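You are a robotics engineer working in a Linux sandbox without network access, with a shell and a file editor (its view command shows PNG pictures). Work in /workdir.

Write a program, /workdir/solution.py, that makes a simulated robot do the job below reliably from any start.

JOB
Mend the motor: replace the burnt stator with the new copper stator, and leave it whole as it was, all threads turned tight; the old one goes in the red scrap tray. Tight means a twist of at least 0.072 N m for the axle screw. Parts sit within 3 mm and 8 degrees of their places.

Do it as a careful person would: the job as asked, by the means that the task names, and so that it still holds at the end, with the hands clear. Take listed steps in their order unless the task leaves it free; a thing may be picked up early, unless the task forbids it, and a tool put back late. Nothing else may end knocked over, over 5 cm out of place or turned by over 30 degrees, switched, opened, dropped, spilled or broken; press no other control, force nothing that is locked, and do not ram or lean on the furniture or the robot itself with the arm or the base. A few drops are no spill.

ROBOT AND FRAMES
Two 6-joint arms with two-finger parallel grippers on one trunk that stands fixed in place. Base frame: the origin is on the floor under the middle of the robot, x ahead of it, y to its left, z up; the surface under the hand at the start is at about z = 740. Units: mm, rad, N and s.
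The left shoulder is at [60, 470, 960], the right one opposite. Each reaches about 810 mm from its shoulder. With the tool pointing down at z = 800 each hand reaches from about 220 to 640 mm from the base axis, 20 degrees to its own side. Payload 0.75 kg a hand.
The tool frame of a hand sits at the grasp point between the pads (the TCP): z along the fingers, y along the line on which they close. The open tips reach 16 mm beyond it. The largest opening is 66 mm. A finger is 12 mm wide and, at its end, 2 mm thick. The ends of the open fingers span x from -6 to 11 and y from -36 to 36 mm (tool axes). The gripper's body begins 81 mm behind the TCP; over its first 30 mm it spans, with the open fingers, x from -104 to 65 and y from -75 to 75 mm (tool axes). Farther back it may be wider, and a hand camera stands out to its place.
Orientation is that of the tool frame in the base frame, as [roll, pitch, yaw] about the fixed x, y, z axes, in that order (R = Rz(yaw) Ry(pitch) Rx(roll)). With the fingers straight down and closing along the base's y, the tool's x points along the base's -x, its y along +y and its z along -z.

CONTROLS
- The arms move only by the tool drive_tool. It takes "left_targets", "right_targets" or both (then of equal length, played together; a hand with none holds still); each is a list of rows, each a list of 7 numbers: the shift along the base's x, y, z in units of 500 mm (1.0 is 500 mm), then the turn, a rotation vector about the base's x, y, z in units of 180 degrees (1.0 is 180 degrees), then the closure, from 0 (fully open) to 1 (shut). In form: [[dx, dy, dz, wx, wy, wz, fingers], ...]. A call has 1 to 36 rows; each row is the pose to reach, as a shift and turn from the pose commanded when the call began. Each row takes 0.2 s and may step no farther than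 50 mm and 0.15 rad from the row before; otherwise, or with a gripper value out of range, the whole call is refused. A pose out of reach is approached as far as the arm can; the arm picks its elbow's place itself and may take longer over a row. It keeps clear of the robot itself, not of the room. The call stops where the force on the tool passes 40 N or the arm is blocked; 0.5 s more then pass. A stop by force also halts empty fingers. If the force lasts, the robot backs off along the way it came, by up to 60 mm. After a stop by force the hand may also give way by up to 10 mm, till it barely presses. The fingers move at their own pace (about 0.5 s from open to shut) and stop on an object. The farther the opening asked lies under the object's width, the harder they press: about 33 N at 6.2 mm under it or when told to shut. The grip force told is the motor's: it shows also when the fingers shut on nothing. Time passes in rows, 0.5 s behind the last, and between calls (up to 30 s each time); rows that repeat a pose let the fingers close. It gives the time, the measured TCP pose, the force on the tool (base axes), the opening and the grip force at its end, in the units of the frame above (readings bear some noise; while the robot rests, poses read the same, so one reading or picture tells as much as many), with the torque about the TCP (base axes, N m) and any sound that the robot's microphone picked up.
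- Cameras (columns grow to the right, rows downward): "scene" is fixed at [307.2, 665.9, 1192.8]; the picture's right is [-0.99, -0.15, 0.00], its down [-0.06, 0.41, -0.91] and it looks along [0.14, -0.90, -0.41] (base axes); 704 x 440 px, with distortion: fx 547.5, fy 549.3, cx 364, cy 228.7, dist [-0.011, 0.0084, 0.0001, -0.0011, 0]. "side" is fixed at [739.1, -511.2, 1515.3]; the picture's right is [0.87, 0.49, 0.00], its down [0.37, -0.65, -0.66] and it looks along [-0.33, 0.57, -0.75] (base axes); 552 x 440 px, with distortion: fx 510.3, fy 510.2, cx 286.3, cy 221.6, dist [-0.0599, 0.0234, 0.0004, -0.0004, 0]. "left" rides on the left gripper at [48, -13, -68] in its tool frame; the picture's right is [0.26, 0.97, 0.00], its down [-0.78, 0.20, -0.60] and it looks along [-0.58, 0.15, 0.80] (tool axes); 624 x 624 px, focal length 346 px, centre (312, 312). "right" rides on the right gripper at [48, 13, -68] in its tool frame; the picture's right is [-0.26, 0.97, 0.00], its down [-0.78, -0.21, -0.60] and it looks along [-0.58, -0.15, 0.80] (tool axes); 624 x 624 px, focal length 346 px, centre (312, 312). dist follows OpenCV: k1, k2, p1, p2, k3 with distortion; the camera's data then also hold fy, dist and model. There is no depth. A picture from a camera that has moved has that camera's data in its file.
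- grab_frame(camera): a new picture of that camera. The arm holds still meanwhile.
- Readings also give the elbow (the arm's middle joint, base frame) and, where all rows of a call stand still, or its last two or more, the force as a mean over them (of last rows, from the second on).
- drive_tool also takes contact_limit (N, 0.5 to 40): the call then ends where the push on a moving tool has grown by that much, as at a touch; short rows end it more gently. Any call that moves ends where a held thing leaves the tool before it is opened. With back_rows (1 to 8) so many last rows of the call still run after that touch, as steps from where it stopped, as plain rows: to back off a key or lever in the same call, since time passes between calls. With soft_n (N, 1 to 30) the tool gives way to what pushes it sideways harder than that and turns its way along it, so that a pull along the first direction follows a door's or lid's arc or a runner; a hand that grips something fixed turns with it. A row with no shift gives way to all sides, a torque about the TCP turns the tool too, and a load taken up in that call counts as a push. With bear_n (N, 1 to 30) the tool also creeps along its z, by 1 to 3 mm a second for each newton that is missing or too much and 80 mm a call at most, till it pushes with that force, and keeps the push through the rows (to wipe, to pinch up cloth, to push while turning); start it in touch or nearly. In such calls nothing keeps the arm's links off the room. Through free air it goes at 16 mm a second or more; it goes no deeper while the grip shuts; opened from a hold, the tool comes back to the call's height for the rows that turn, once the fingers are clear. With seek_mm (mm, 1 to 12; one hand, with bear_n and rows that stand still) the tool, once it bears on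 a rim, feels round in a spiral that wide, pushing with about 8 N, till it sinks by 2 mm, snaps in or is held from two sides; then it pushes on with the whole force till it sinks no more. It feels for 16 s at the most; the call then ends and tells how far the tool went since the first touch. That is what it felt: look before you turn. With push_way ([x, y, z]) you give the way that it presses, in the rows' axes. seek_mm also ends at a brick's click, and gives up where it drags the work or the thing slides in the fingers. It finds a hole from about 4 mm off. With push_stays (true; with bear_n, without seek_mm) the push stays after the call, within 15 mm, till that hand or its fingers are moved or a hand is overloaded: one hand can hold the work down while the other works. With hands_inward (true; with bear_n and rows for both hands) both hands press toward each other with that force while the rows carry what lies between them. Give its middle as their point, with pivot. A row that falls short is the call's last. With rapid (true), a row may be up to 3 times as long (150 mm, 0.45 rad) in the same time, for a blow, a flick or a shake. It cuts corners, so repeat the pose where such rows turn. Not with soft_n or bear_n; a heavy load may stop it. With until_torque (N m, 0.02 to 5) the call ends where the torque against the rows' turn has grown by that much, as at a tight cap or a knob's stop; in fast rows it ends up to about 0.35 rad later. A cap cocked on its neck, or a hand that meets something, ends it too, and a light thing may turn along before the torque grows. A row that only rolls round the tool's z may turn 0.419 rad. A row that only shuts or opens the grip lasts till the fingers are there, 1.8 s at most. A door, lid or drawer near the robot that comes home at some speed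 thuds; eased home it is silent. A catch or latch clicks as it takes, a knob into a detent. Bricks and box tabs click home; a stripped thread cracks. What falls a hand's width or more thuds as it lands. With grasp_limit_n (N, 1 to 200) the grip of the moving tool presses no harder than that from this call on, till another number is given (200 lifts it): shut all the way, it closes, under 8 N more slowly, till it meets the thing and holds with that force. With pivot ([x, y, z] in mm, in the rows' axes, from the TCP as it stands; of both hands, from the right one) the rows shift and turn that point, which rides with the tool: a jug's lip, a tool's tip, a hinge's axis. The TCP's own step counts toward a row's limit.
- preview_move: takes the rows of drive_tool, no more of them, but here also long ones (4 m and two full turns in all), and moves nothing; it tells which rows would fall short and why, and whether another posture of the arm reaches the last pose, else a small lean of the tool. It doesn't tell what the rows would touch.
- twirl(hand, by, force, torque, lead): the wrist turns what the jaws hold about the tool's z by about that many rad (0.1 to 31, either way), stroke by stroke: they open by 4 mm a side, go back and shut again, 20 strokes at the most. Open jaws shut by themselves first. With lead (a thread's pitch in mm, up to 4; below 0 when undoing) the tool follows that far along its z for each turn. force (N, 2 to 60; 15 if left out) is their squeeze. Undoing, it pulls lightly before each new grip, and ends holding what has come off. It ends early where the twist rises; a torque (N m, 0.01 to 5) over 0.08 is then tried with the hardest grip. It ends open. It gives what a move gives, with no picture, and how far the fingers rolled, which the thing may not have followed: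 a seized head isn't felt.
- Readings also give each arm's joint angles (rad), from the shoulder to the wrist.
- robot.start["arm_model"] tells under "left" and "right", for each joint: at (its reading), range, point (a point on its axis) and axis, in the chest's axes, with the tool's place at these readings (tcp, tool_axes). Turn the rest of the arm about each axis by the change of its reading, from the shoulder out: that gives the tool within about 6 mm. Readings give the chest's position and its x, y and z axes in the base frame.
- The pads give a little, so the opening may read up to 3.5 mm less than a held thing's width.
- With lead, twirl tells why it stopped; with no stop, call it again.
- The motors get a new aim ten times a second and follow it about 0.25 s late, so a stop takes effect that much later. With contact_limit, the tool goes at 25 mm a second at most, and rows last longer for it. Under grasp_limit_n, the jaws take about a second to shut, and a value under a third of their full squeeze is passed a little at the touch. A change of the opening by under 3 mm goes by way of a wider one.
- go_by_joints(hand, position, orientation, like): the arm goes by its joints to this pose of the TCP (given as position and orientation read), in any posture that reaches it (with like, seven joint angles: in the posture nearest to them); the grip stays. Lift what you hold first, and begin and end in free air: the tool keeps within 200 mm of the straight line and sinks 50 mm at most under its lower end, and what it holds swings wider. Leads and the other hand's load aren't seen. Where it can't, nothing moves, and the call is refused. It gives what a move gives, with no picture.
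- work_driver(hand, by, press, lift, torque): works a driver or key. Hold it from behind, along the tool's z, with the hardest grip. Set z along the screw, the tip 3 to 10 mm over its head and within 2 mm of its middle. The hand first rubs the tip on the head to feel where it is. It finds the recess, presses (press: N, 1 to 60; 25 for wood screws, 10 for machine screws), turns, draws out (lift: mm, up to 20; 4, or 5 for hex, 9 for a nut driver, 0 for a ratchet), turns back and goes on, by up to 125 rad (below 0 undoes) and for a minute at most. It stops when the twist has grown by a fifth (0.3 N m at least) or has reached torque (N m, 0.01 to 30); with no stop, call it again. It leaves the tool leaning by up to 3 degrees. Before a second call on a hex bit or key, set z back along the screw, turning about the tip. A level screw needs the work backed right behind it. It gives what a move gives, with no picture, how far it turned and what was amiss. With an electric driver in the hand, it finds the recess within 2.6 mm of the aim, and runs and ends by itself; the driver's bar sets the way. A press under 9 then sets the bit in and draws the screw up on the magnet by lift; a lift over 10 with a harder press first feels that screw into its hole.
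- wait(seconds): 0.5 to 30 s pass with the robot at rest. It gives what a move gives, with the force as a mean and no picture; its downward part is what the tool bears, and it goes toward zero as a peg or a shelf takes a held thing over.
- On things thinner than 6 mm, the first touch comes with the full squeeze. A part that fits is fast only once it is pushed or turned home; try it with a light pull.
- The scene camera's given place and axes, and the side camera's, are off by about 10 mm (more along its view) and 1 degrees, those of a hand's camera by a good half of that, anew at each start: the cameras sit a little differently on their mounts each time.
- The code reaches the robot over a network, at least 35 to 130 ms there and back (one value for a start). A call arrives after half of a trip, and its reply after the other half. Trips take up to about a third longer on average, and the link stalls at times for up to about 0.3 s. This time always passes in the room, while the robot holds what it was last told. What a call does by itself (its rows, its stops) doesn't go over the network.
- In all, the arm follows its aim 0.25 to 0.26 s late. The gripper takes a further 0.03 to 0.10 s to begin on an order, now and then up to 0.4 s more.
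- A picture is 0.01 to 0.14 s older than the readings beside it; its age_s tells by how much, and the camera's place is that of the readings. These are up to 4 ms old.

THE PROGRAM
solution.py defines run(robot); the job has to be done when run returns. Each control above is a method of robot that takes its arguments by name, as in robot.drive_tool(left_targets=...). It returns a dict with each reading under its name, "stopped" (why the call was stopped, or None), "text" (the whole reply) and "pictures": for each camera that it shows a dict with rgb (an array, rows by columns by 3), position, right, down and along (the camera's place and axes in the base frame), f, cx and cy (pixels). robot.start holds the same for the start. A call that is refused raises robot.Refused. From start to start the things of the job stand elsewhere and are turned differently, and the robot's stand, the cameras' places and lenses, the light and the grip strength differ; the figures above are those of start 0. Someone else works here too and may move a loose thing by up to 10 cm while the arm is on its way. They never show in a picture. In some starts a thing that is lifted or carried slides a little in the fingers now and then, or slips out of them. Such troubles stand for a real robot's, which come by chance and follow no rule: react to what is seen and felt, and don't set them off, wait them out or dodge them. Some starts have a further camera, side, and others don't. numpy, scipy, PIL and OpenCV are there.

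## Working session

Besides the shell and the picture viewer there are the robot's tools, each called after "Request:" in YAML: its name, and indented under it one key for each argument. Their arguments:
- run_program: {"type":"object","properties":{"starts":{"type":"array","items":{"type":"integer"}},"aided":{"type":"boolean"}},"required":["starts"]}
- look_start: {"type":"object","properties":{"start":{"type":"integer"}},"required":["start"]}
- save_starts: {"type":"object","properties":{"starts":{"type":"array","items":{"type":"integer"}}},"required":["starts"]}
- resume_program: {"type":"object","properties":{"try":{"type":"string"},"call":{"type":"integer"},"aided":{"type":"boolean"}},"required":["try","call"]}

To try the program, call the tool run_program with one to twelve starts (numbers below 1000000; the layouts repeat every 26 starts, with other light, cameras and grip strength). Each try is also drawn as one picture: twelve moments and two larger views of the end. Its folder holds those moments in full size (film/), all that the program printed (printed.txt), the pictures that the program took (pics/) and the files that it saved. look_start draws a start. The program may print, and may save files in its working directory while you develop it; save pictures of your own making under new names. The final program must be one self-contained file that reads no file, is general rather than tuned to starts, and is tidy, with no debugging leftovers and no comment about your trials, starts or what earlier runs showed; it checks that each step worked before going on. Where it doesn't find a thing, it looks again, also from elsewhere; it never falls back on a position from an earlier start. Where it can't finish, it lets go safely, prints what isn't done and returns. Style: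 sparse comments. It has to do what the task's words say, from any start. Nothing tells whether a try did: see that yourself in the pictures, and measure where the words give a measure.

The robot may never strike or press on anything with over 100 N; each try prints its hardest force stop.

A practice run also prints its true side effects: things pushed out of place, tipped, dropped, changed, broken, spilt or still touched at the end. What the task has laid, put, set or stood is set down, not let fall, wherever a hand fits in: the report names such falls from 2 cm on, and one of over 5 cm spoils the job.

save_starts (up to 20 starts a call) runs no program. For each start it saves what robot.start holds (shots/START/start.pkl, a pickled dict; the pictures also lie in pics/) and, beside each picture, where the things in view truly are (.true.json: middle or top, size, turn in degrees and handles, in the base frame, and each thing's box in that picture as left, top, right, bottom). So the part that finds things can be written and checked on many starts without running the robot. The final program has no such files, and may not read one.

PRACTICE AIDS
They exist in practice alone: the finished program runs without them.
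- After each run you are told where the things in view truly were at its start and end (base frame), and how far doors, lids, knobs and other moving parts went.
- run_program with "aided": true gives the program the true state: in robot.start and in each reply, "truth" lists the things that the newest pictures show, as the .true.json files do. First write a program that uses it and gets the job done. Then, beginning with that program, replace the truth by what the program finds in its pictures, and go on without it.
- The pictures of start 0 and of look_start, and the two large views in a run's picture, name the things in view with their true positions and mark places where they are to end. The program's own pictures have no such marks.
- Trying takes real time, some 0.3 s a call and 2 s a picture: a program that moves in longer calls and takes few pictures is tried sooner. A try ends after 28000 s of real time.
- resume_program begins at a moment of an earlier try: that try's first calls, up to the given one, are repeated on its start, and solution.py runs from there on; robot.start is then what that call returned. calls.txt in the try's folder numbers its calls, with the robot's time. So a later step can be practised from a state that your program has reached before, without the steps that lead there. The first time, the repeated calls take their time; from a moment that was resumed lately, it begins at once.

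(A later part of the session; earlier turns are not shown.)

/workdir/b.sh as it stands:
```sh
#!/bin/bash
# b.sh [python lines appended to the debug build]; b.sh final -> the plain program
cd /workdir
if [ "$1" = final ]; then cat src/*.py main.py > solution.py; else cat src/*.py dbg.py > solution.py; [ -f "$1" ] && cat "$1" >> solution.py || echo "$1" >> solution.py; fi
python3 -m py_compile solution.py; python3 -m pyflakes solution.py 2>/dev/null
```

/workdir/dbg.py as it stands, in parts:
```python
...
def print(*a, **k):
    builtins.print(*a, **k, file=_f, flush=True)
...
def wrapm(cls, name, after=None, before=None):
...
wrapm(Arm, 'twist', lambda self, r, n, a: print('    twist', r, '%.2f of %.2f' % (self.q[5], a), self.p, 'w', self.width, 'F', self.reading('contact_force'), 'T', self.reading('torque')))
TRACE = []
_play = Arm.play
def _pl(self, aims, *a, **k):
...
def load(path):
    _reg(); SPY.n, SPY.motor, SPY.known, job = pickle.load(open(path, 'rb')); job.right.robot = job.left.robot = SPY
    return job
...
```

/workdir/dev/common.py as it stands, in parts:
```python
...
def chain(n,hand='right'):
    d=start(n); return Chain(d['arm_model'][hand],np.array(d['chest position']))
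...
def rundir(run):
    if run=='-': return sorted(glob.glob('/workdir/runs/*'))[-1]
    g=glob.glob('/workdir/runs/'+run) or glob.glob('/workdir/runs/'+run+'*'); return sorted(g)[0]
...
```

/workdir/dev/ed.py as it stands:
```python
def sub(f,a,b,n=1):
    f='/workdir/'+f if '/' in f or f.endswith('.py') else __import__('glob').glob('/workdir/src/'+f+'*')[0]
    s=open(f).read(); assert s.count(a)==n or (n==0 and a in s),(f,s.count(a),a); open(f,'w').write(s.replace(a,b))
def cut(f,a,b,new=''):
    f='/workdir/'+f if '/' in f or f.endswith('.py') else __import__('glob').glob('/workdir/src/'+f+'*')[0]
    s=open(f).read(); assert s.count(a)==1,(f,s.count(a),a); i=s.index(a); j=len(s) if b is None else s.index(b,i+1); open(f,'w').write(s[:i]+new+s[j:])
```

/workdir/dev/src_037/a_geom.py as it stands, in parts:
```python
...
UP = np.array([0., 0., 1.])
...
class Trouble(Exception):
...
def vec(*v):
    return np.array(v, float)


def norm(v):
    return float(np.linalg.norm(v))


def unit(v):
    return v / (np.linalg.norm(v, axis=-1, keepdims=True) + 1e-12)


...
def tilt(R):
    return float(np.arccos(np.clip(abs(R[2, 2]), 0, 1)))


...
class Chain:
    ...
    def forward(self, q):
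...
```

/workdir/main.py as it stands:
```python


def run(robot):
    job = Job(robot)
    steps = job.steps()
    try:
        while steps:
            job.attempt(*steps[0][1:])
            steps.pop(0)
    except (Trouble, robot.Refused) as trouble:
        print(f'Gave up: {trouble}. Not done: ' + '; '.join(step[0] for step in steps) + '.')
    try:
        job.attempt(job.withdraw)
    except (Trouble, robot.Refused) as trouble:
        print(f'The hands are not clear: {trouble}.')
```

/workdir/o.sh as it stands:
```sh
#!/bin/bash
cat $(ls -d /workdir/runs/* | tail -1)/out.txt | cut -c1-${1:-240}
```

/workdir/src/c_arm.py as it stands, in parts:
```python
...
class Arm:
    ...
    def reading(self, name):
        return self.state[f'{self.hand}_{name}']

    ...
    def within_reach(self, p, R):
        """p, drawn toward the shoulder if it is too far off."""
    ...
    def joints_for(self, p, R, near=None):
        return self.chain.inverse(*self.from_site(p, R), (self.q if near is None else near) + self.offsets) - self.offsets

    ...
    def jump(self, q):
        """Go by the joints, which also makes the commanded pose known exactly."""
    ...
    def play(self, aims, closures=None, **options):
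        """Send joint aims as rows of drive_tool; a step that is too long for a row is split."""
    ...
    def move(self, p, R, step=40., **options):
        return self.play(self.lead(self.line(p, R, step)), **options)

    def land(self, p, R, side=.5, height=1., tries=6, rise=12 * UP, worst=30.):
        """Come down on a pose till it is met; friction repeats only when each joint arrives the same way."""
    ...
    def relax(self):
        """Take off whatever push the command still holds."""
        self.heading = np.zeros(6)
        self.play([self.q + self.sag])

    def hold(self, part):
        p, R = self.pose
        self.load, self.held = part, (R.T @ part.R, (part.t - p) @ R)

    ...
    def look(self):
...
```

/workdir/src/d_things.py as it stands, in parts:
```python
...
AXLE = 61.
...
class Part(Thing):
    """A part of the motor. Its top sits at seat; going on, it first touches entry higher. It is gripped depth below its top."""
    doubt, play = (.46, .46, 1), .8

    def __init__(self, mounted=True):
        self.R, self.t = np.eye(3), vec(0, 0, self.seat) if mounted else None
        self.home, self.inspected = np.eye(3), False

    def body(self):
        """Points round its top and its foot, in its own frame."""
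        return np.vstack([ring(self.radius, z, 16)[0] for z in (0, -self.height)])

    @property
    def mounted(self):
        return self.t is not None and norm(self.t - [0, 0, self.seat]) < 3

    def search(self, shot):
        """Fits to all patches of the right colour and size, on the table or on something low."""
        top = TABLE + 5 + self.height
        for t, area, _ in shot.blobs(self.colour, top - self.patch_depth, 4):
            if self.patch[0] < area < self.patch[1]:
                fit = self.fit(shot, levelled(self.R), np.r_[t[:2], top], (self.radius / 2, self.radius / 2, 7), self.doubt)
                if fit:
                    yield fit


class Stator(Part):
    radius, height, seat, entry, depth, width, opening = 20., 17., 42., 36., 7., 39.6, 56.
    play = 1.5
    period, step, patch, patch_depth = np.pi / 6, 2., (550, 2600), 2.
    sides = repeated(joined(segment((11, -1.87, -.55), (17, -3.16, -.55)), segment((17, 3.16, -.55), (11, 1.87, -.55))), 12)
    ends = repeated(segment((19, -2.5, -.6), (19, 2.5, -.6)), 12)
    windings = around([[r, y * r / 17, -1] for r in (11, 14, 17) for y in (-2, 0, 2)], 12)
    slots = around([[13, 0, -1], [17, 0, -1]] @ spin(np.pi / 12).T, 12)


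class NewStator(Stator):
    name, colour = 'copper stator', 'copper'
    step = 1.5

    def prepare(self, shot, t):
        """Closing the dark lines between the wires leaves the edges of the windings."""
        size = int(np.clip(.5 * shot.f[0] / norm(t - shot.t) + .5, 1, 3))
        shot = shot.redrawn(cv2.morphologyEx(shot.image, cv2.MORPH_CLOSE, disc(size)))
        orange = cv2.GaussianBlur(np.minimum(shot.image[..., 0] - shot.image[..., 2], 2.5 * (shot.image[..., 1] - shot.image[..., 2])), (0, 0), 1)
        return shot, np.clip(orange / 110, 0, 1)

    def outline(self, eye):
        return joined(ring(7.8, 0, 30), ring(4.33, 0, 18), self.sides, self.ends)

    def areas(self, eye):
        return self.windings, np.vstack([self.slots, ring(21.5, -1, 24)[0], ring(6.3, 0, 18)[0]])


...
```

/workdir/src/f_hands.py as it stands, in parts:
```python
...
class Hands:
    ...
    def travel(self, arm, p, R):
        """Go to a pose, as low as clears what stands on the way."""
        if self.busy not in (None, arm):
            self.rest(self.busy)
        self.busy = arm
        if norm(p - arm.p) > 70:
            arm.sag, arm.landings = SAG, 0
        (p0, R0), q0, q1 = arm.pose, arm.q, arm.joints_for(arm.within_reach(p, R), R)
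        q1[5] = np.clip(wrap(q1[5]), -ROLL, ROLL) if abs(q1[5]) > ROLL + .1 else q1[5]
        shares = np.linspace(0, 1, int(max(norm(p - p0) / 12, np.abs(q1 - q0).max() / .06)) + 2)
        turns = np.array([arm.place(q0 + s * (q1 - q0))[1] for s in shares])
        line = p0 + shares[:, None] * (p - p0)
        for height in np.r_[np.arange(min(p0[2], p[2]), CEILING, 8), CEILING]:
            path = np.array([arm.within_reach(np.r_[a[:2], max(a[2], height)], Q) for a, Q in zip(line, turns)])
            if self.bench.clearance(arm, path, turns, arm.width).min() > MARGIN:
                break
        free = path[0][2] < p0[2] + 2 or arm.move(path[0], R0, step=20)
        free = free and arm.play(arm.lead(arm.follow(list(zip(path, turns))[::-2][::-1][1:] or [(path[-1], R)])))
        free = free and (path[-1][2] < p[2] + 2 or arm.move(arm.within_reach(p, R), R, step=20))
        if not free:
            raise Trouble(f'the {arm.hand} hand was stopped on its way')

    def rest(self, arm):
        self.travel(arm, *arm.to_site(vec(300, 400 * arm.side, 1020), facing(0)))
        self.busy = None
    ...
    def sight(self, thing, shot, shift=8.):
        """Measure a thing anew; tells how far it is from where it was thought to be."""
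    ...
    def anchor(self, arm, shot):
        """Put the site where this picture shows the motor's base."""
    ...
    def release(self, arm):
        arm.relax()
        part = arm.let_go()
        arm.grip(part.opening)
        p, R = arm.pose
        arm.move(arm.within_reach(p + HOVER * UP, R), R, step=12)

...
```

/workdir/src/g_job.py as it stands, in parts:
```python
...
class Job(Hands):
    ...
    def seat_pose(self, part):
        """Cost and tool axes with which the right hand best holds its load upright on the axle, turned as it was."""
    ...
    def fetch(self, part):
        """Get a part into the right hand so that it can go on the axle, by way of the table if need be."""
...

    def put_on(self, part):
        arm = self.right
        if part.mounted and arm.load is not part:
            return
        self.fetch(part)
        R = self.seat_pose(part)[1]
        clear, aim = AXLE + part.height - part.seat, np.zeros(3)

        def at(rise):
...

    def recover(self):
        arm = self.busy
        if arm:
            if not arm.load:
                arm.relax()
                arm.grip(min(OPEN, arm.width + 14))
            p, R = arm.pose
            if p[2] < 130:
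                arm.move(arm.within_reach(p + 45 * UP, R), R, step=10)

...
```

```bash
cd /workdir && sed -n '/STEP 6/,/STEP 7/p' runs/038_start2/out.txt | cut -c1-200
```

```text
STEP 6 put on the copper stator: call 162, 236 s, real 297 s
    #165 travel right 3 [14. -3. 86.] yaw 45 lean 0 miss [1. 1. 1.]
      #167 fit copper stator m0.50 s0.94 n147 [64.05 46.83 12.04] d [ 0.39 -0.04 -1.29] [-0.3 16. ] y-12.0 TRUE [62. 47.  4.] y79 t16 (0)
    grasp right copper stator [inf  0.  0.]
    grasp left copper stator [2.59 5.76 0.6 ]
    grasp left copper stator [2.59 5.76 0.6 ]
    #170 travel right 2 [-163. -361.  272.] yaw -2 lean 0 miss [-2.  1.  5.]
    #171 travel left 3 [75. 49. 59.] yaw -40 lean 25 miss [-3.  1. -2.]
      #172 fit copper stator m0.53 s0.89 n139 [62.25 48.02 12.26] d [-1.8   1.2   0.22] [-0.2 16.3] y-11.8 TRUE [62. 47.  4.] y79 t16 (0)
      land True 2 at [67.51 50.21 38.79] miss [-0.24  0.03 -2.73] [ 0.1 -0.   0.1] sag [  1. -27.  -9.   0.   2.   3.]
      #175 fit copper stator m0.44 s0.87 n135 [62.19 48.36 12.68] d [-0.05  0.34  0.42] [ 0.2 16.6] y-11.9 TRUE [62. 47.  4.] y79 t16 (0)
      land True 2 at [60.76 50.45 16.19] miss [-0.21  0.68 -1.1 ] [-0.   0.1  0.2] sag [  1. -26.  -8.   1.   0.   2.]
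      #178 fit copper stator m0.40 s0.76 n119 [62.42 48.16 12.72] d [ 0.23 -0.2   0.04] [ 0.2 16.7] y-12.0 TRUE [62. 47.  4.] y79 t16 (0)
    #179 gripped [59.68 50.85 15.7 ] w 40.0
    lifted [57.15 52.85 29.18] w 40.0 held [-2.46  0.    4.18]
      #181 fit copper stator m0.36 s0.78 n113 [59.66 50.2  26.26] d [-0.04  0.19  0.07] [ 1.3 17.1] y-11.8 TRUE [58. 49. 18.] y79 t17 (0)
      #181 fit copper stator m0.36 s0.77 n111 [59.8  50.09 26.14] d [ 0.13 -0.1  -0.13] [ 1.1 17.1] y-11.9 TRUE [58. 49. 18.] y79 t17 (0)
      held [-2.47  0.14  4.22] [-0.  34.4] w 40.0
    spot left 1.23 [-128.  -88.  -10.]
    #184 travel left 3 [-130.  -84.   49.] yaw -60 lean 34 miss [-1.  1. -3.]
      #185 fit copper stator NONE [-129.4   -86.53   43.97] TRUE [-128.  -87.   33.] y60 t0 (0)
can't see how the copper stator lies in the fingers; trying again
      #187 fit copper stator NONE [-128.89  -82.03   80.27] TRUE [-128.  -83.   70.] y60 t1 (0)
can't see how the copper stator lies in the fingers; trying again
      #189 fit copper stator m0.31 s0.71 n102 [-131.12  -78.01  116.78] d [-0.49  0.71  0.22] [2.1 1.1] y-29.9 TRUE [-130.  -79.  106.] y60 t2 (0)
      #189 fit copper stator m0.31 s0.72 n103 [-131.2   -77.92  116.84] d [-0.07  0.09  0.06] [2.2 1.1] y-29.9 TRUE [-130.  -79.  106.] y60 t2 (0)
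      held [-1.8   0.05  3.47] [ 0.  34.3] w 40.0
    spot left 0.12 [-128.  -88.  -10.]
    #190 travel left 1 [-130.  -85.   49.] yaw -60 lean 34 miss [-0.  1. -1.]
      #191 fit copper stator m0.30 s0.77 n111 [-128.5   -86.72   45.88] d [-0.   -0.07 -0.03] [ 0.1 -0. ] y-30.0 TRUE [-126.  -88.   35.] y60 t0 (0)
      #191 fit copper stator m0.30 s0.78 n112 [-128.55  -86.65   45.91] d [-0.05  0.07  0.04] [ 0.2 -0. ] y-30.0 TRUE [-126.  -88.   35.] y60 t0 (0)
      held [-1.78  0.    3.45] [-0.  34.3] w 40.0
      land True 1 at [-129.72  -85.04   18.86] miss [-0.67 -0.17 -0.7 ] [-0.  -0.2 -0.2] sag [ -1. -22.  -9.   3.   4.  -1.]
    #193 release at [-126.84  -90.75    9.1 ] F [-6.7, 12.8, 10.6]
      #197 fit copper stator m0.43 s0.84 n131 [-126.44  -90.88    8.92] d [ 0.3  -0.14  1.92] [ 0.1 -0.1] y-30.0 TRUE [-124.  -92.   -1.] y60 t0 (0)
    grasp right copper stator [0.   1.57 0.  ]
    grasp left copper stator [2.03 5.76 0.5 ]
    grasp right copper stator [0.   1.57 0.  ]
    #199 travel left 1 [-165.  451.  273.] yaw -0 lean 0 miss [-3.  0.  5.]
    #200 travel right 2 [-125.  -88.   57.] yaw 60 lean 0 miss [-0.  1.  2.]
      #201 fit copper stator m0.59 s0.92 n143 [-124.3   -91.95    6.84] d [ 2.14 -1.07 -2.07] [0.  0.1] y-30.2 TRUE [-124.  -92.   -1.] y60 t0 (0)
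      land True 1 at [-122.79  -89.35   33.84] miss [0.79 1.1  2.47] [ 0.1 -0.2 -0.1] sag [ -0. -20.  -5.   1.  -2.  -2.]
      #203 fit copper stator m0.53 s0.87 n135 [-124.58  -92.12    6.52] d [-0.28 -0.18 -0.32] [-0.2 -0. ] y-30.4 TRUE [-124.  -92.   -1.] y60 t0 (0)
      land True 1 at [-123.06  -89.54    9.52] miss [0.73 0.6  0.44] [0.1 0.  0.1] sag [  0. -20.  -3.  -0.  -2.  -0.]
      #205 fit copper stator m0.52 s0.79 n124 [-124.3   -92.1     6.46] d [ 0.28  0.02 -0.06] [-0.1  0.2] y-30.4 TRUE [-124.  -92.   -1.] y60 t0 (0)
    #206 gripped [-121.41  -88.65    9.71] w 39.5
    lifted [-120.42  -88.65   30.18] w 39.5 held [4.45 0.   3.23]
      #208 fit copper stator m0.47 s0.74 n104 [-122.28  -92.25   27.18] d [0.31 0.26 0.27] [ 0.3 -0.6] y-29.8 TRUE [-122.  -93.   19.] y61 t0 (0)
      #208 fit copper stator m0.47 s0.74 n105 [-122.26  -92.23   27.17] d [ 0.02  0.01 -0.01] [ 0.1 -0.3] y-29.8 TRUE [-122.  -93.   19.] y61 t0 (0)
      held [ 4.05 -0.15  2.98] [-0.1  0.2] w 39.5
    #211 travel right 3 [ 2.  4. 99.] yaw 60 lean 0 miss [ 0.  0. -1.]
      #212 fit copper stator m0.45 s0.78 n110 [ 0.53  0.21 94.22] d [ 0.11  0.18 -0.39] [ 0.8 -0.3] y-29.5 TRUE [ 0.  0. 86.] y60 t0 (0)
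      #212 fit copper stator m0.45 s0.78 n111 [ 0.49  0.23 94.34] d [-0.05  0.02  0.12] [-0.   0.1] y-29.8 TRUE [ 0.  0. 86.] y60 t0 (0)
      held [ 3.84 -0.1   3.24] [-0.2  0.1] w 39.5
      shift [ 0.26  0.3  -0.  ]
      land True 4 at [ 1.83  3.38 87.25] miss [ 0.02 -0.4  -1.1 ] [-0.1  0.   0. ] sag [  1. -34.   2.   1.  -6.   2.]
      #217 fit copper stator m0.50 s0.77 n108 [ 0.01 -0.5  82.98] d [-0.01 -0.1   0.08] [ 0.5 -0.3] y-29.9 TRUE [ 0. -1. 75.] y60 t0 (0)
      #217 fit copper stator m0.50 s0.77 n108 [-0.03 -0.5  83.07] d [-0.04  0.01  0.09] [-0.  -0.1] y-30.1 TRUE [ 0. -1. 75.] y60 t0 (0)
      held [ 3.95 -0.11  3.08] [-0.1  0. ] w 39.5
      shift [-0.32 -0.02 -0.  ]
      land True 2 at [ 1.87  3.48 87.08] miss [-0.2   0.43  0.51] [ 0.   0.  -0.1] sag [  0. -33.   0.   1.  -5.   1.]
      #222 fit copper stator m0.46 s0.75 n106 [-0.19  0.39 84.49] d [ 0.01 -0.05 -0.02] [ 0.4 -0.1] y-29.9 TRUE [ 0.  0. 77.] y60 t0 (0)
      #222 fit copper stator m0.46 s0.75 n106 [-0.24  0.37 84.59] d [-0.04 -0.02  0.11] [ 0.1 -0. ] y-30.1 TRUE [ 0.  0. 77.] y60 t0 (0)
      held [ 4.02 -0.12  2.99] [-0.1 -0.1] w 39.5
      shift [ 0.2  -0.11 -0.  ]
      land True 2 at [ 3.41  3.55 86.99] miss [0.09 0.25 0.6 ] [ 0.1 -0.  -0. ] sag [  1. -33.   1.  -0.  -5.   2.]
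      #227 fit copper stator m0.44 s0.78 n110 [ 1.67  0.32 84.37] d [ 0.08  0.06 -0.22] [ 0.6 -0.3] y-29.8 TRUE [ 2.  0. 76.] y60 t0 (0)
      #227 fit copper stator m0.44 s0.76 n107 [ 1.6   0.21 84.58] d [-0.07 -0.1   0.21] [ 0.2 -0.1] y-29.9 TRUE [ 2.  0. 76.] y60 t0 (0)
      held [ 4.05 -0.15  3.  ] [-0.1 -0.2] w 39.5
      shift [ 0.29  0.24 -0.  ]
      land True 2 at [ 2.66  4.89 86.99] miss [-0.07 -0.15 -0.77] [-0.1 -0.1  0.2] sag [  1. -34.   2.   0.  -6.   3.]
      #232 fit copper stator m0.48 s0.79 n112 [ 0.89  1.39 82.8 ] d [ 0.19  0.26 -0.44] [ 0.3 -0.2] y-29.8 TRUE [ 1.  1. 75.] y60 t0 (0)
      #232 fit copper stator m0.48 s0.77 n109 [ 0.86  1.42 82.84] d [-0.02  0.03  0.04] [-0.1 -0. ] y-29.9 TRUE [ 1.  1. 75.] y60 t0 (0)
      held [ 3.72 -0.15  3.4 ] [-0.1 -0.2] w 39.5
      shift [-0.16 -0.51 -0.  ]
      land True 1 at [ 0.98  4.61 87.38] miss [ 0.16 -0.03  1.67] [ 0.2 -0.2 -0.2] sag [  1. -32.  -0.   0.  -4.   2.]
      #236 fit copper stator m0.49 s0.80 n114 [-0.41  1.44 85.28] d [ 0.18  0.15 -0.38] [ 0.9 -0.4] y-30.0 TRUE [-1.  1. 78.] y60 t0 (0)
      #236 fit copper stator m0.49 s0.76 n108 [-0.5   1.39 85.47] d [-0.09 -0.04  0.19] [ 0.3 -0.2] y-30.2 TRUE [-1.  1. 78.] y60 t0 (0)
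      held [ 3.58 -0.18  3.59] [-0.2 -0.3] w 39.5
      shift [ 0.51  0.21 -0.  ]
      land True 3 at [ 0.14  3.21 87.56] miss [ 0.26  0.47 -2.13] [-0.1  0.1  0.1] sag [  1. -35.   5.   0.  -9.   3.]
      #242 fit copper stator m0.46 s0.80 n114 [-1.16  0.55 81.67] d [ 0.08  0.09 -0.21] [ 0.3 -0. ] y-29.8 TRUE [-1.  0. 74.] y60 t1 (0)
      #242 fit copper stator m0.46 s0.78 n111 [-1.23  0.49 81.83] d [-0.07 -0.06  0.16] [-0.   0.1] y-29.9 TRUE [-1.  0. 74.] y60 t1 (0)
      held [ 3.54 -0.18  3.64] [-0.2 -0.4] w 39.5
      shift [-0.61  0.17 -0.  ]
      land True 6 at [ 0.12  3.18 87.61] miss [-0.04 -0.65 -1.88] [-0.1  0.1  0.2] sag [ -0. -38.  10.   1. -12.   1.]
      #249 fit copper stator m0.49 s0.76 n108 [-1.62 -0.77 82.33] d [-0.08 -0.1   0.2 ] [-0.1  0.2] y-29.9 TRUE [-2. -1. 75.] y60 t1 (0)
      #249 fit copper stator m0.49 s0.76 n108 [-1.61 -0.75 82.3 ] d [ 0.01  0.02 -0.04] [-0.1  0.2] y-29.9 TRUE [-2. -1. 75.] y60 t1 (0)
      held [ 3.65 -0.16  3.47] [-0.2 -0.4] w 39.5
      shift [ 0.24  0.05 -0.  ]
      land True 1 at [ 0.19  3.27 87.45] miss [-0.15 -0.32 -2.18] [-0.1 -0.2  0. ] sag [ -0. -37.   7.   2. -10.   1.]
      #251 fit copper stator m0.50 s0.79 n112 [-1.59 -0.33 81.74] d [ 0.05 -0.   -0.08] [ 0.2 -0.3] y-29.9 TRUE [-2. -1. 74.] y60 t1 (0)
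      #251 fit copper stator m0.50 s0.76 n108 [-1.62 -0.36 81.83] d [-0.03 -0.03  0.09] [-0.  -0.2] y-30.0 TRUE [-2. -1. 74.] y60 t1 (0)
      held [ 3.67 -0.19  3.46] [-0.2 -0.5] w 39.5
      shift [-0.22 -0.07 -0.  ]
      land True 1 at [ 0.93  2.01 87.43] miss [ 0.24 -0.05  1.31] [0.  0.1 0.1] sag [ -0. -38.   9.   2. -11.   2.]
      #255 fit copper stator m0.47 s0.77 n109 [-0.43 -1.24 85.1 ] d [ 0.08  0.12 -0.21] [ 0.2 -0. ] y-29.8 TRUE [-1. -2. 78.] y60 t1 (0)
      #255 fit copper stator m0.47 s0.76 n108 [-0.46 -1.25 85.16] d [-0.02 -0.01  0.06] [0. 0.] y-29.9 TRUE [-1. -2. 78.] y60 t1 (0)
      held [ 3.56 -0.18  3.61] [-0.2 -0.5] w 39.5
      shift [ 0.15 -0.14 -0.  ]
      land True 3 at [ 2.38  1.91 87.58] miss [-0.55 -0.12 -2.94] [ 0.   0.  -0.1] sag [ -0. -35.   9.   2. -10.   1.]
      #263 fit copper stator m0.47 s0.77 n109 [ 0.17 -1.52 81.13] d [-0.02 -0.11  0.08] [ 0.5 -0.1] y-29.9 TRUE [ 0. -2. 74.] y60 t0 (0)
      #263 fit copper stator m0.47 s0.75 n106 [ 0.11 -1.55 81.26] d [-0.06 -0.03  0.12] [0.1 0. ] y-30.1 TRUE [ 0. -2. 74.] y60 t0 (0)
      held [ 3.72 -0.18  3.42] [-0.2 -0.6] w 39.5
      shift [ 0.46  0.09 -0.  ]
      land True 1 at [ 2.46  2.04 87.38] miss [-0.17  0.54 -0.54] [0.1 0.  0. ] sag [ -0. -36.   9.   2. -10.   1.]
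      #265 fit copper stator m0.45 s0.74 n105 [ 0.77 -0.6  83.06] d [ 0.19  0.15 -0.39] [ 0.8 -0.2] y-29.8 TRUE [ 1. -1. 76.] y60 t0 (0)
      #265 fit copper stator m0.45 s0.77 n109 [ 0.66 -0.67 83.29] d [-0.11 -0.07  0.23] [ 0.2 -0. ] y-30.0 TRUE [ 1. -1. 76.] y60 t0 (0)
      held [ 3.61 -0.21  3.58] [-0.2 -0.6] w 39.5
      shift [-0.71  0.17 -0.  ]
      land True 1 at [ 2.38  1.97 87.53] miss [-0.41 -0.33  0.4 ] [0.  0.1 0. ] sag [ -0. -35.   8.   1. -10.   1.]
      #267 fit copper stator m0.47 s0.79 n112 [ 0.43 -1.54 84.18] d [ 0.09  0.08 -0.22] [ 0.5 -0.1] y-29.8 TRUE [ 0. -2. 77.] y60 t1 (0)
      #267 fit copper stator m0.47 s0.78 n111 [ 0.35 -1.59 84.34] d [-0.08 -0.05  0.15] [0.1 0.1] y-30.0 TRUE [ 0. -2. 77.] y60 t1 (0)
      held [ 3.57 -0.21  3.64] [-0.2 -0.7] w 39.5
      shift [ 0.13 -0.19 -0.  ]
the copper stator doesn't go on the axle; trying again
      #271 fit copper stator m0.47 s0.77 n110 [ -3.99  -5.04 122.46] d [-0.02  0.01  0.06] [-0.8  0.3] y-29.9 TRUE [ -5.  -6. 115.] y60 t2 (0)
      #271 fit copper stator m0.47 s0.77 n110 [ -3.99  -5.04 122.46] d [ 0. -0. -0.] [-0.7  0.3] y-29.9 TRUE [ -5.  -6. 115.] y60 t2 (0)
      held [ 3.57 -0.18  3.59] [-0.2 -0.7] w 39.5
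    #272 travel right 1 [  2.   3. 100.] yaw 60 lean 1 miss [-0.  1.  2.]
      #273 fit copper stator m0.46 s0.77 n109 [-0.13  0.81 98.56] d [-0.08 -0.1   0.17] [ 0. -0.] y-30.1 TRUE [-1.  0. 90.] y60 t1 (0)
      #273 fit copper stator m0.46 s0.77 n109 [-0.11  0.82 98.51] d [ 0.02  0.02 -0.04] [ 0.1 -0. ] y-30.1 TRUE [-1.  0. 90.] y60 t1 (0)
      held [ 3.67 -0.18  3.46] [-0.2 -0.6] w 39.5
      shift [ 0.13 -0.01 -0.  ]
      land True 1 at [ 1.69  3.31 87.42] miss [-0.24  0.33  0.17] [ 0.2  0.1 -0.2] sag [ -0. -35.   7.   0.  -9.   1.]
      #275 fit copper stator m0.48 s0.77 n109 [-0.3   0.23 84.25] d [-0.04 -0.11  0.09] [0.4 0.1] y-29.9 TRUE [ 0.  0. 76.] y60 t1 (0)
      #275 fit copper stator m0.48 s0.75 n106 [-0.29  0.31 84.2 ] d [ 0.01  0.08 -0.05] [0.2 0.1] y-30.1 TRUE [ 0.  0. 76.] y60 t1 (0)
      held [ 3.72 -0.17  3.42] [-0.1 -0.6] w 39.5
      shift [-0.36 -0.1  -0.  ]
    #280 release at [ 0.92  0.18 41.28] F [-7.6, -8.5, 6.2]
      shift [ 0.37 -0.09 -0.  ]
      #284 fit copper stator m0.53 s0.77 n120 [ 0.36  0.06 41.79] d [-0.57 -0.24  0.57] [ 0.3 -0.4] y-29.7 TRUE [ 0.  0. 34.] y60 t0 (0)
STEP 7 put on the bearing: call 284, 396 s, real 454 s
```

```bash
cd /workdir && cat > dev/tr.py <<'E'
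exec(open('/workdir/dev/common.py').read())
T=pickle.load(open(rundir(sys.argv[1])+'/trace.pkl','rb')); a,b=map(int,sys.argv[2:4])
for e in T:
    if a<=e['n']<=b: print(e['n'],e['hand'][0],e['by'],len(e['aims']),'p',e['p'],'F',np.array(e['F']).round(0),'q',e['q'][1:3].round(3),'aim-q',((e['a1']-e['q'])*1000).round(0),'dq',((e['q']-e['q0'])*1000).round(0))
E
python3 dev/tr.py 038_start2 218 282
```

```text
218 r move 5 p [ 2.6   3.75 79.75] F [2. 4. 9.] q [1.06 0.6 ] aim-q [ -1. -16.  15.  -2. -18.  -0.] dq [  0.   2.  17.  -0. -25.  -0.]
219 r move 2 p [ 0.74  2.34 88.77] F [ 3.  3. -5.] q [1.05 0.58] aim-q [ -2. -45. -19.   4.   5.   5.] dq [  0. -10. -11.   1.  30.   3.]
220 r land 5 p [ 1.07  3.9  87.97] F [14. 14. -1.] q [1.06 0.58] aim-q [ -3. -41.  -4.  -3.  -4.  -3.] dq [ 2.  2. -2. -0. -6. -3.]
221 r land 5 p [ 1.67  3.91 87.59] F [10. 12. -3.] q [1.06 0.57] aim-q [ -2. -48.  10.  -4. -12.  -5.] dq [ -1.   9. -16.   1.  10.   2.]
223 r move 6 p [ 2.4   4.05 79.93] F [3. 3. 8.] q [1.06 0.59] aim-q [ -3. -12.   9.  -0. -14.  -4.] dq [  0.   1.  24.  -4. -31.  -1.]
224 r move 2 p [ 0.84  2.64 88.76] F [ 2.  2. -6.] q [1.06 0.57] aim-q [ -3. -44. -19.   6.   6.  -3.] dq [ -0.  -6. -17.   2.  34.  -1.]
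225 r land 5 p [ 3.81  4.01 89.33] F [ 8.  9. -3.] q [1.07 0.54] aim-q [ -1. -46.  12.  -7. -13.   0.] dq [ -3.  16. -34.   4.  12.  -5.]
226 r land 5 p [ 3.5   3.8  87.59] F [ 8.  9. -2.] q [1.07 0.55] aim-q [ -2. -46.   7.  -5. -10.  -2.] dq [ 1.  0.  6. -3. -4.  3.]
228 r move 6 p [ 5.01  2.79 80.78] F [-5. -6.  8.] q [1.08 0.56] aim-q [ -1.  -8.   6.   1. -14.  -2.] dq [ -1.   2.  19.  -6. -25.  -1.]
229 r move 2 p [ 2.17  3.19 86.37] F [-6. -8. -3.] q [1.09 0.52] aim-q [  2. -28.  -1.   4.  -4.  -1.] dq [  2.  11. -41.   5.  45.  -1.]
230 r land 5 p [ 2.99  4.35 85.55] F [15. 15. -3.] q [1.09 0.52] aim-q [ -1. -51.  11.  -4. -12.   1.] dq [ 1.  6. -8. -1. -2.  3.]
231 r land 5 p [ 2.59  4.74 86.22] F [15. 16. -3.] q [1.09 0.52] aim-q [ -2. -48.   7.  -2. -10.   1.] dq [ 1. -3.  5. -2. -3.  1.]
233 r move 5 p [ 3.19  6.22 80.56] F [13. 14. -0.] q [1.09 0.54] aim-q [ -3. -49.  27.   4. -23.   2.] dq [ -0.  -1.  21.   3. -27.   7.]
234 r move 2 p [ 1.24  4.9  91.3 ] F [14. 14. -4.] q [1.07 0.53] aim-q [ -3. -43. -13.   2.   3.  -4.] dq [  0. -14.  -8.   2.  29.  -2.]
235 r land 5 p [ 1.14  4.58 89.05] F [ 5.  7. -4.] q [1.06 0.56] aim-q [ -2. -39.  -3.  -4.  -4.  -5.] dq [  1. -12.  31.  -3. -24.   1.]
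237 r move 6 p [ 1.85  4.62 80.14] F [-8. -9.  4.] q [1.08 0.57] aim-q [ -1. -12.   8.  -3. -13.   3.] dq [ -1.  12.   5.  -1. -19.  -8.]
238 r move 2 p [ 0.08  3.   89.74] F [ 2.  3. -6.] q [1.07 0.55] aim-q [ -1. -39. -25.   5.   9.   6.] dq [  0.  -9. -14.   0.  33.   4.]
239 r land 5 p [-0.01  3.5  90.64] F [ 7.  8. -2.] q [1.07 0.55] aim-q [ -2. -51.  26.  -4. -27.  -1.] dq [ 1.  2. -8.  0.  5.  0.]
240 r land 5 p [-0.92  2.71 85.66] F [ 6.  6. -4.] q [1.06 0.57] aim-q [ -2. -47.   2.  -5. -11.  -2.] dq [ -0.  -6.  28.   1. -21.   1.]
241 r land 5 p [ 0.4   3.68 85.44] F [14. 15. -3.] q [1.08 0.55] aim-q [ -2. -58.  23.  -4. -19.  -0.] dq [  0.  12. -22.  -2.   9.  -2.]
243 r land 5 p [-0.63  3.7  86.76] F [ 7.  8. -3.] q [1.07 0.56] aim-q [ -5. -53.  17.  -0. -18.  -1.] dq [ 4. -8. 12. -4. -3.  3.]
244 r land 5 p [-0.53  3.2  85.17] F [15. 17. -4.] q [1.06 0.58] aim-q [ -4. -50.   5.  -0.  -8.  -8.] dq [ -1.  -4.  13.   1. -10.   7.]
245 r land 5 p [ 0.8   3.9  89.69] F [13. 15. -2.] q [1.07 0.56] aim-q [ -3. -53.  24.  -1. -21.  -6.] dq [ -1.   3. -21.   1.  14.  -4.]
246 r land 5 p [ 0.5   4.2  91.79] F [ 9. 10. -3.] q [1.07 0.55] aim-q [ -4. -53.  32.  -1. -29.  -6.] dq [ 1. -1. -5.  0.  6. -1.]
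247 r land 5 p [-0.21  2.65 85.97] F [ 4.  4. -5.] q [1.06 0.57] aim-q [ -2. -53.  16.  -5. -18.  -3.] dq [ -2.  -0.  20.   4. -13.  -3.]
248 r land 5 p [ 0.08  2.53 85.73] F [10. 12. -4.] q [1.06 0.57] aim-q [ -2. -53.  14.  -3. -16.   1.] dq [ 0. -1.  2. -2. -2. -4.]
250 r land 5 p [ 0.04  2.94 85.27] F [15. 17. -4.] q [1.06 0.58] aim-q [ -4. -48.   2.   0.  -5.  -4.] dq [ 2. -3.  7. -4. -9.  3.]
252 r move 4 p [ 0.42  4.18 80.63] F [-4. -4.  4.] q [1.06 0.6 ] aim-q [ -3. -10.   6.   5. -10.  -4.] dq [ -0.  -3.  21.   4. -26.   0.]
253 r move 2 p [-1.15  2.78 88.57] F [-8. -8. -2.] q [1.06 0.57] aim-q [ -3. -24.  -6.   3.  -2.  -1.] dq [ -0.   4. -34.   2.  46.  -3.]
254 r land 5 p [ 1.17  1.95 88.74] F [ 5.  6. -3.] q [1.06 0.56] aim-q [ -2. -53.  21.  -3. -22.  -0.] dq [-3.  1. -4. -2. -2. -3.]
256 r move 6 p [ 1.68  3.3  78.21] F [2. 4. 2.] q [1.06 0.61] aim-q [ -4. -13.   3.  -2.  -2.   0.] dq [  1.  -5.  46.  -2. -54.   8.]
257 r move 5 p [ 1.41  3.46 70.91] F [-3. -4.  2.] q [1.06 0.63] aim-q [-4. -8. -5. -1.  4. -7.] dq [  1.   2.  21.  -1. -25.  -1.]
258 r move 5 p [ 1.83  3.41 64.07] F [ -9. -10.   1.] q [1.07 0.64] aim-q [ -5.  -7. -14.   1.   1.  -7.] dq [  0.   7.   8.  -2. -16.  -0.]
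259 r move 5 p [-0.16  2.73 92.13] F [ 0.  1. -5.] q [1.05 0.58] aim-q [ -3. -40. -17.  -1.   8.  -4.] dq [ -2. -20. -55.  10.  85.  -3.]
260 r land 5 p [ 2.86  2.87 92.65] F [ 4.  3. -2.] q [1.07 0.55] aim-q [ -3. -45.  20.  -4. -20.  -2.] dq [ -2.  18. -37.  -5.  18.  -3.]
261 r land 5 p [ 3.54  2.35 91.16] F [10. 12. -1.] q [1.07 0.54] aim-q [ -3. -49.  25.   1. -22.  -4.] dq [ 0.  5. -4. -5.  1.  2.]
262 r land 5 p [ 1.83  1.78 84.64] F [16. 18. -3.] q [1.07 0.57] aim-q [ -3. -47.   3.  -3.  -6.  -4.] dq [  0.  -1.  24.   4. -17.  -0.]
264 r land 5 p [ 2.29  2.59 86.84] F [13. 15. -1.] q [1.08 0.54] aim-q [ -3. -50.  15.  -3. -14.  -3.] dq [ -0.  11. -29.   0.  18.  -2.]
266 r land 5 p [ 1.97  1.64 87.94] F [ 3.  3. -3.] q [1.07 0.55] aim-q [ -3. -46.   9.  -4. -14.  -2.] dq [ 0. -7.  9. -0.  0.  0.]
268 r move 5 p [ 3.38  2.26 80.51] F [ 6.  8. 10.] q [1.07 0.58] aim-q [ -2.  -9.   7.  -3. -11.  -4.] dq [ -1.  -2.  28.  -2. -37.   2.]
269 r move 2 p [ 0.88  0.33 83.26] F [-5. -6. -4.] q [1.08 0.55] aim-q [  1. -25. -19.   0.   8.  -3.] dq [  2.   7. -22.  -3.  36.  -1.]
270 r move 5 p [ -2.33  -1.77 125.95] F [ 3.  4. -6.] q [1.04 0.48] aim-q [  0. -46. -11.  -2.   2.  -3.] dq [  2. -35. -74.  -1. 112.  -1.]
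272 r travel 1 p [  1.58   4.13 101.94] F [-3. -2.  1.] q [1.08 0.49] aim-q [ -3. -21.  22.   4. -20.   4.] dq [  0.  36.   8.   6. -61.   3.]
274 r land 5 p [ 1.45  3.64 87.59] F [13. 16. -3.] q [1.08 0.53] aim-q [ -2. -47.  11.  -7. -12.  -5.] dq [ -2.   1.  46.   3. -46.   1.]
276 r move 5 p [ 2.41  3.66 77.58] F [-0.  1.  3.] q [1.08 0.57] aim-q [ -3. -15.  10.  -1. -11.  -5.] dq [  1.   1.  32.  -6. -37.  -0.]
277 r move 5 p [ 2.05  3.55 67.46] F [-7. -7.  1.] q [1.09 0.59] aim-q [ -2. -13.  -2.   3.  -1.  -4.] dq [ -1.   4.  26.   4. -31.  -1.]
278 r move 4 p [ 2.38  3.9  62.15] F [0. 1. 2.] q [1.09 0.61] aim-q [ -2.  -7. -17.  -5.   1.  -4.] dq [  0.   2.  15.  -1. -21.   0.]
279 r move 5 p [ 2.48  3.89 53.24] F [-12. -13.   1.] q [1.11 0.6 ] aim-q [ -2. -18.   3.  -5. -14.  -4.] dq [ -0.  20. -10.  -0.  -4.  -1.]
280 r move 6 p [ 2.61  3.51 44.69] F [-8. -8.  6.] q [1.11 0.62] aim-q [-3. -7. -0. -1. -6. -3.] dq [  0.   2.  26.  -3. -32.  -0.]
281 r relax 1 p [ 2.62  3.62 44.63] F [12. 14.  1.] q [1.11 0.62] aim-q [  0. -35.   7.  -2.  -9.   2.] dq [-1.  0. -0.  2. -1. -2.]
282 r grip 1 p [ 2.23  3.31 43.13] F [12. 12. -1.] q [1.11 0.63] aim-q [  0. -33.  -2.  -2.  -2.   2.] dq [ 0. -2.  9. -0. -7.  1.]
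```

```bash
cd /workdir && python3 - <<'E'
exec(open('/workdir/dev/ed.py').read())
sub('c',"""    def hold(self, part):""",'''    def seek(self):
        """Bear down and feel round for the hole."""
        p, R = self.pose
        way = self.chain.forward(self.joints_for(p - 5 * UP, R))[0] - self.chain.forward(self.q)[0]
        self.relax()
        self.play([self.aim] * 2, bear_n=10, seek_mm=3, push_way=unit(way).tolist())

    def lower(self, p, R):
        """Go down toward p for as long as the tool makes way; tells whether it got there."""
        height = self.p[2] - p[2]
        while True:
            self.move(p + max(height - 13, -7) * UP, R, step=2.5)
            before, height = height, self.p[2] - p[2]
            if height < 1.8 or before - height < 2:
                return height < 1.8

    def hold(self, part):''')
sub('d',"""    name, colour = 'copper stator', 'copper'
    step = 1.5
""","""    name, colour = 'copper stator', 'copper'
    step, least_match, least_share = 1.5, .2, .55
""")
sub('d',"    doubt, play = (.46, .46, 1), .8\n","    doubt = .46, .46, 1\n")
sub('d',"    play = 1.5\n","")
sub('f',"""            raise Trouble(f'the {arm.hand} hand was stopped on its way')
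""","""            raise Trouble(f'the {arm.hand} hand was stopped on its way')
        if not arm.in_step:
            arm.jump(arm.joints_for(arm.within_reach(p, R), R))
""")
cut('g',"    def put_on(self, part):","    def recover(self):",'''    def line_up(self, part):
        """Hold a part just over where it enters, true by the pictures; gives the tool's pose with the part seated."""
        arm = self.right
        for _ in range(3):
            cost, R = self.seat_pose(part)
            if cost == np.inf:
                raise Trouble(f'the {part.name} has turned in the fingers')
            arm.land((part.seat + part.entry + 6) * UP - R @ arm.held[1], R, .6, 3, worst=9)
            self.anchor(arm, self.look(arm))
            foot = part.t - part.height * part.R[:, 2]
            if norm(foot[:2]) < .7 and tilt(part.R) < .04:
                break
        return part.seat * UP - R @ arm.held[1], R

    def put_on(self, part):
        arm = self.right
        if part.mounted and arm.load is not part:
            return
        self.fetch(part)
        R = self.seat_pose(part)[1]
        self.travel(arm, (AXLE + part.height + 18) * UP - R @ arm.held[1], R)
        self.anchor(arm, self.look(arm))
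        for _ in range(3):
            p, R = self.line_up(part)
            if not arm.lower(p, R):
                arm.seek()
                if not arm.lower(p, R):
                    arm.move(p + (part.entry + 14) * UP, R, step=6)
                    continue
            self.release(arm)
            shot = arm.look()
            self.anchor(arm, shot)
            self.sight(part, shot, 4)
            if not part.mounted:
                raise Trouble(f"the {part.name} doesn't sit on the axle")
            return
        raise Trouble(f"the {part.name} doesn't go on the axle")

''')
sub('dbg.py',"TRACE = []\n","""wrapm(Arm, 'lower', lambda self, r, n, p, R: print('    lower', r, n, self.p - p, 'F', self.reading('contact_force')))
wrapm(Arm, 'seek', lambda self, r, n: print('    seek', self.p, 'F', self.reading('contact_force')))
TRACE = []
""")
E
cat > dev/x_seek.py <<'E'
_lu = Job.line_up
def _l(self, part):
    p, R = _lu(self, part); off = vec(2.2, -1.2, 0)
    self.right.land(p + off + (part.entry + 6) * UP, R, .6, 3)
    return p + off, R
Job.line_up = _l
STOP = 9
E
./b.sh "$(cat dev/x_seek.py; echo "RESUME=('038_start2',6)")"
```

```text
(no output)
```

Request:
resume_program:
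  try: "038_start2"
  call: 162
  aided: true

```text
start 2: the program ran to its end; ended at 691 s after 291 calls; force stops 0; side effects: none; picture: runs/039_start2/film.png
truly, at the start (base frame, mm): copper stator middle [527.0, -3.0, 754.0], turned 79.0 degrees; rotor bell middle [465.0, -50.0, 792.0], turned -90.0 degrees; brass cup washer middle [465.0, -50.0, 812.0], turned -90.0 degrees; axle screw middle [465.0, -50.0, 811.0], turned -90.0 degrees; burnt stator middle [465.0, -50.0, 784.0], turned -90.0 degrees; scrap top [350.0, 138.0, 744.0], turned -114.0 degrees; yellow screwdriver middle [415.0, -273.0, 824.0], turned -61.0 degrees; red scrap tray middle [350.0, 138.0, 756.0], turned -114.0 degrees; screwdriver holder middle [405.0, -256.0, 768.0], turned -61.0 degrees; stator holder middle [480.0, 165.0, 749.0], turned -90.0 degrees; motor leaflet middle [730.0, -150.0, 873.0], turned -102.0 degrees
truly, at the end (base frame, mm): copper stator middle [468.0, -36.0, 796.0], turned -28.0 degrees; ball bearing middle [481.0, -162.0, 745.0], turned -90.0 degrees; rotor bell middle [349.0, -55.0, 756.0], turned -90.0 degrees; brass cup washer middle [349.0, -54.0, 776.0], turned -11.0 degrees; axle screw middle [349.0, -54.0, 774.0], turned -2.0 degrees; burnt stator middle [337.0, 106.0, 752.0], turned -90.0 degrees; scrap top [350.0, 138.0, 744.0], turned -114.0 degrees; yellow screwdriver middle [415.0, -273.0, 824.0], turned -61.0 degrees; red scrap tray middle [350.0, 138.0, 756.0], turned -114.0 degrees; screwdriver holder middle [405.0, -256.0, 768.0], turned -61.0 degrees; stator holder middle [480.0, 165.0, 749.0], turned -90.0 degrees
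```

```bash
cd /workdir; ./o.sh 260 | grep -vE "fit |shift|held|grasp|travel|spot"
```

```text
STEP 6 put on the copper stator: call 162, 244 s, real 0 s
      land True 2 at [67.52 50.19 39.  ] miss [ 0.17 -0.13  1.46] [ 0.   0.2 -0.1] sag [  1. -27.  -4.   1.  -4.   1.]
      land True 5 at [60.63 50.59 16.18] miss [-0.47 -0.08 -1.49] [-0.1 -0.  -0.2] sag [  1. -28.  -5.   1.  -2.   2.]
    #182 gripped [58.39 48.89 15.88] w 40.0
      land True 1 at [-129.74  -85.07   18.71] miss [-0.05  0.55 -0.86] [ 0.  -0.1 -0.3] sag [  1. -22. -10.  -2.   4.   6.]
    #190 release at [-125.49  -91.22    9.34] F [-6.0, 13.0, 8.1]
      land True 1 at [-121.11  -89.91   33.69] miss [1.71 2.35 3.3 ] [ 0.5 -0.6  0.3] sag [ -1. -18.  -5.   2.   3.   1.]
      land True 2 at [-121.48  -90.47   10.08] miss [-0.22  0.61  0.58] [-0.   0.2 -0.3] sag [  0. -20.  -2.  -0.  -1.   3.]
    #204 gripped [-121.21  -89.2    10.69] w 39.5
      land True 3 at [ 1.78  3.25 87.78] miss [ 0.23 -0.22  2.39] [0.  0.1 0. ] sag [  0. -28.  -5.   1.  -1.   2.]
      land True 1 at [ 3.99  2.06 87.77] miss [ 0.14  0.   -0.18] [0.2 0.1 0.1] sag [  1. -27.  -6.   0.  -1.   2.]
    lower False 2 [ 2.61  1.17 35.32] F [-11.0, -11.7, 12.1]
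  #218 344s drive_tool {'bear_n': 10, 'seek_mm': 3, 'push_way': [-0.002535003754049109, 0.00423165388878622, -0.9999878333564527]} None ['the right tool went since the first touch: [1.5, 3.2, -0.3]']
    seek [ 8.67  6.96 80.87] F [9.0, 10.4, 11.2]
    lower False 1 [ 4.48  4.78 34.32] F [-1.8, -1.6, 17.2]
      land False 6 at [ 1.79  3.26 87.77] miss [-2.86 -2.53 -7.1 ] [-0.6  0.7  0.2] sag [  3. -18. -36.  -1.  18.   9.]
      land False 6 at [ 1.1   2.5  86.75] miss [-0.06 -2.55 -6.3 ] [-0.5  0.5  0. ] sag [  3. -32. -34.  -2.  12.  12.]
      land False 6 at [ 1.1   2.49 86.71] miss [ 0.28 -1.88 -4.24] [-0.3  0.1 -0.2] sag [  5. -36. -41.   0.  17.  14.]
      land True 6 at [ 3.29  1.27 86.74] miss [-0.65  0.06 -0.24] [-0.1  0.   0.1] sag [  5. -39. -43.   0.  16.  14.]
    lower False 2 [ 2.66  3.39 35.61] F [-0.4, -0.2, 14.4]
  #251 408s drive_tool {'bear_n': 10, 'seek_mm': 3, 'push_way': [-0.007940477603743784, 0.008198666585381742, -0.999934863219223]} None ['the right tool went since the first touch: [1.7, 3.5, -0.6]']
    seek [ 8.77  9.38 79.74] F [-8.5, -10.5, 9.8]
    lower False 2 [ 5.22  8.78 31.66] F [10.2, 11.0, 13.2]
      land False 6 at [ 1.09  2.47 86.74] miss [-2.58  0.99 -6.83] [-0.6  0.6  0.5] sag [ -4. -56. -37.  -4.  15.  24.]
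the copper stator has turned in the fingers; trying again
      land True 1 at [-140.53  -88.85   17.29] miss [0.13 0.55 1.42] [-0.2 -0.   0. ] sag [ -1. -20.  -5.  15.  -3. -15.]
    #268 release at [-135.73  -83.63    9.3 ] F [-3.5, -7.0, 16.5]
      land True 1 at [-133.85  -79.38   33.49] miss [-0.26  1.31 -0.04] [0.5 0.3 0.5] sag [ -0. -20.  -5.  10.  -2.  -8.]
      land True 3 at [-133.96  -79.79    9.6 ] miss [-0.14  0.32  0.85] [ 0.2 -0.1  0.2] sag [ -0. -20.  -5.   5.  -2.  -2.]
    #282 gripped [-133.38  -78.59   10.04] w 39.8
      land True 4 at [ 1.91  3.53 87.01] miss [-0.53 -0.14 -1.67] [-0.   0.1  0.2] sag [  1. -26.  -6.   0.  -1.   3.]
      land True 5 at [ 4.15  2.49 86.91] miss [-0.18  0.07 -0.37] [-0.3 -0.1 -0.1] sag [  1. -29.  -7.   1.  -1.   2.]
    lower False 2 [ 1.89  2.51 35.53] F [-0.9, -0.6, 13.1]
  #301 491s drive_tool {'bear_n': 10, 'seek_mm': 3, 'push_way': [-0.0034107601512125, 0.0041558429786544195, -0.99998554773753]} None ['the right tool went since the first touch: [1.1, 3.2, -0.5]']
    seek [ 8.31  9.23 80.11] F [-10.2, -12.0, 10.2]
    lower True 3 [-1.9   6.26 -3.61] F [1.0, 2.6, 20.6]
    #304 release at [ 0.39  5.03 38.38] F [1.0, 2.6, 20.6]
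the copper stator is not where it was; trying again
  HUNT copper stator [ 1.5   5.91 38.37]
can't find the copper stator; trying again
  HUNT copper stator [ 1.5   5.91 38.37]
can't find the copper stator; trying again
  HUNT copper stator [ 1.5   5.91 38.37]
can't find the copper stator; trying again
  HUNT copper stator [ 1.5   5.91 38.37]
Traceback (most recent call last):
  File "solution.py", line 1670, in run
    job.attempt(*step)
    ~~~~~~~~~~~^^^^^^^
  File "solution.py", line 1539, in attempt
    self.hunt(lost)
    ~~~~~~~~~^^^^^^
  File "solution.py", line 1604, in g
    r = f(self, *a, **k)
  File "solution.py", line 1128, in hunt
    raise Trouble(f"can't find the {thing.name}")
<run_path>.Trouble: can't find the copper stator
```

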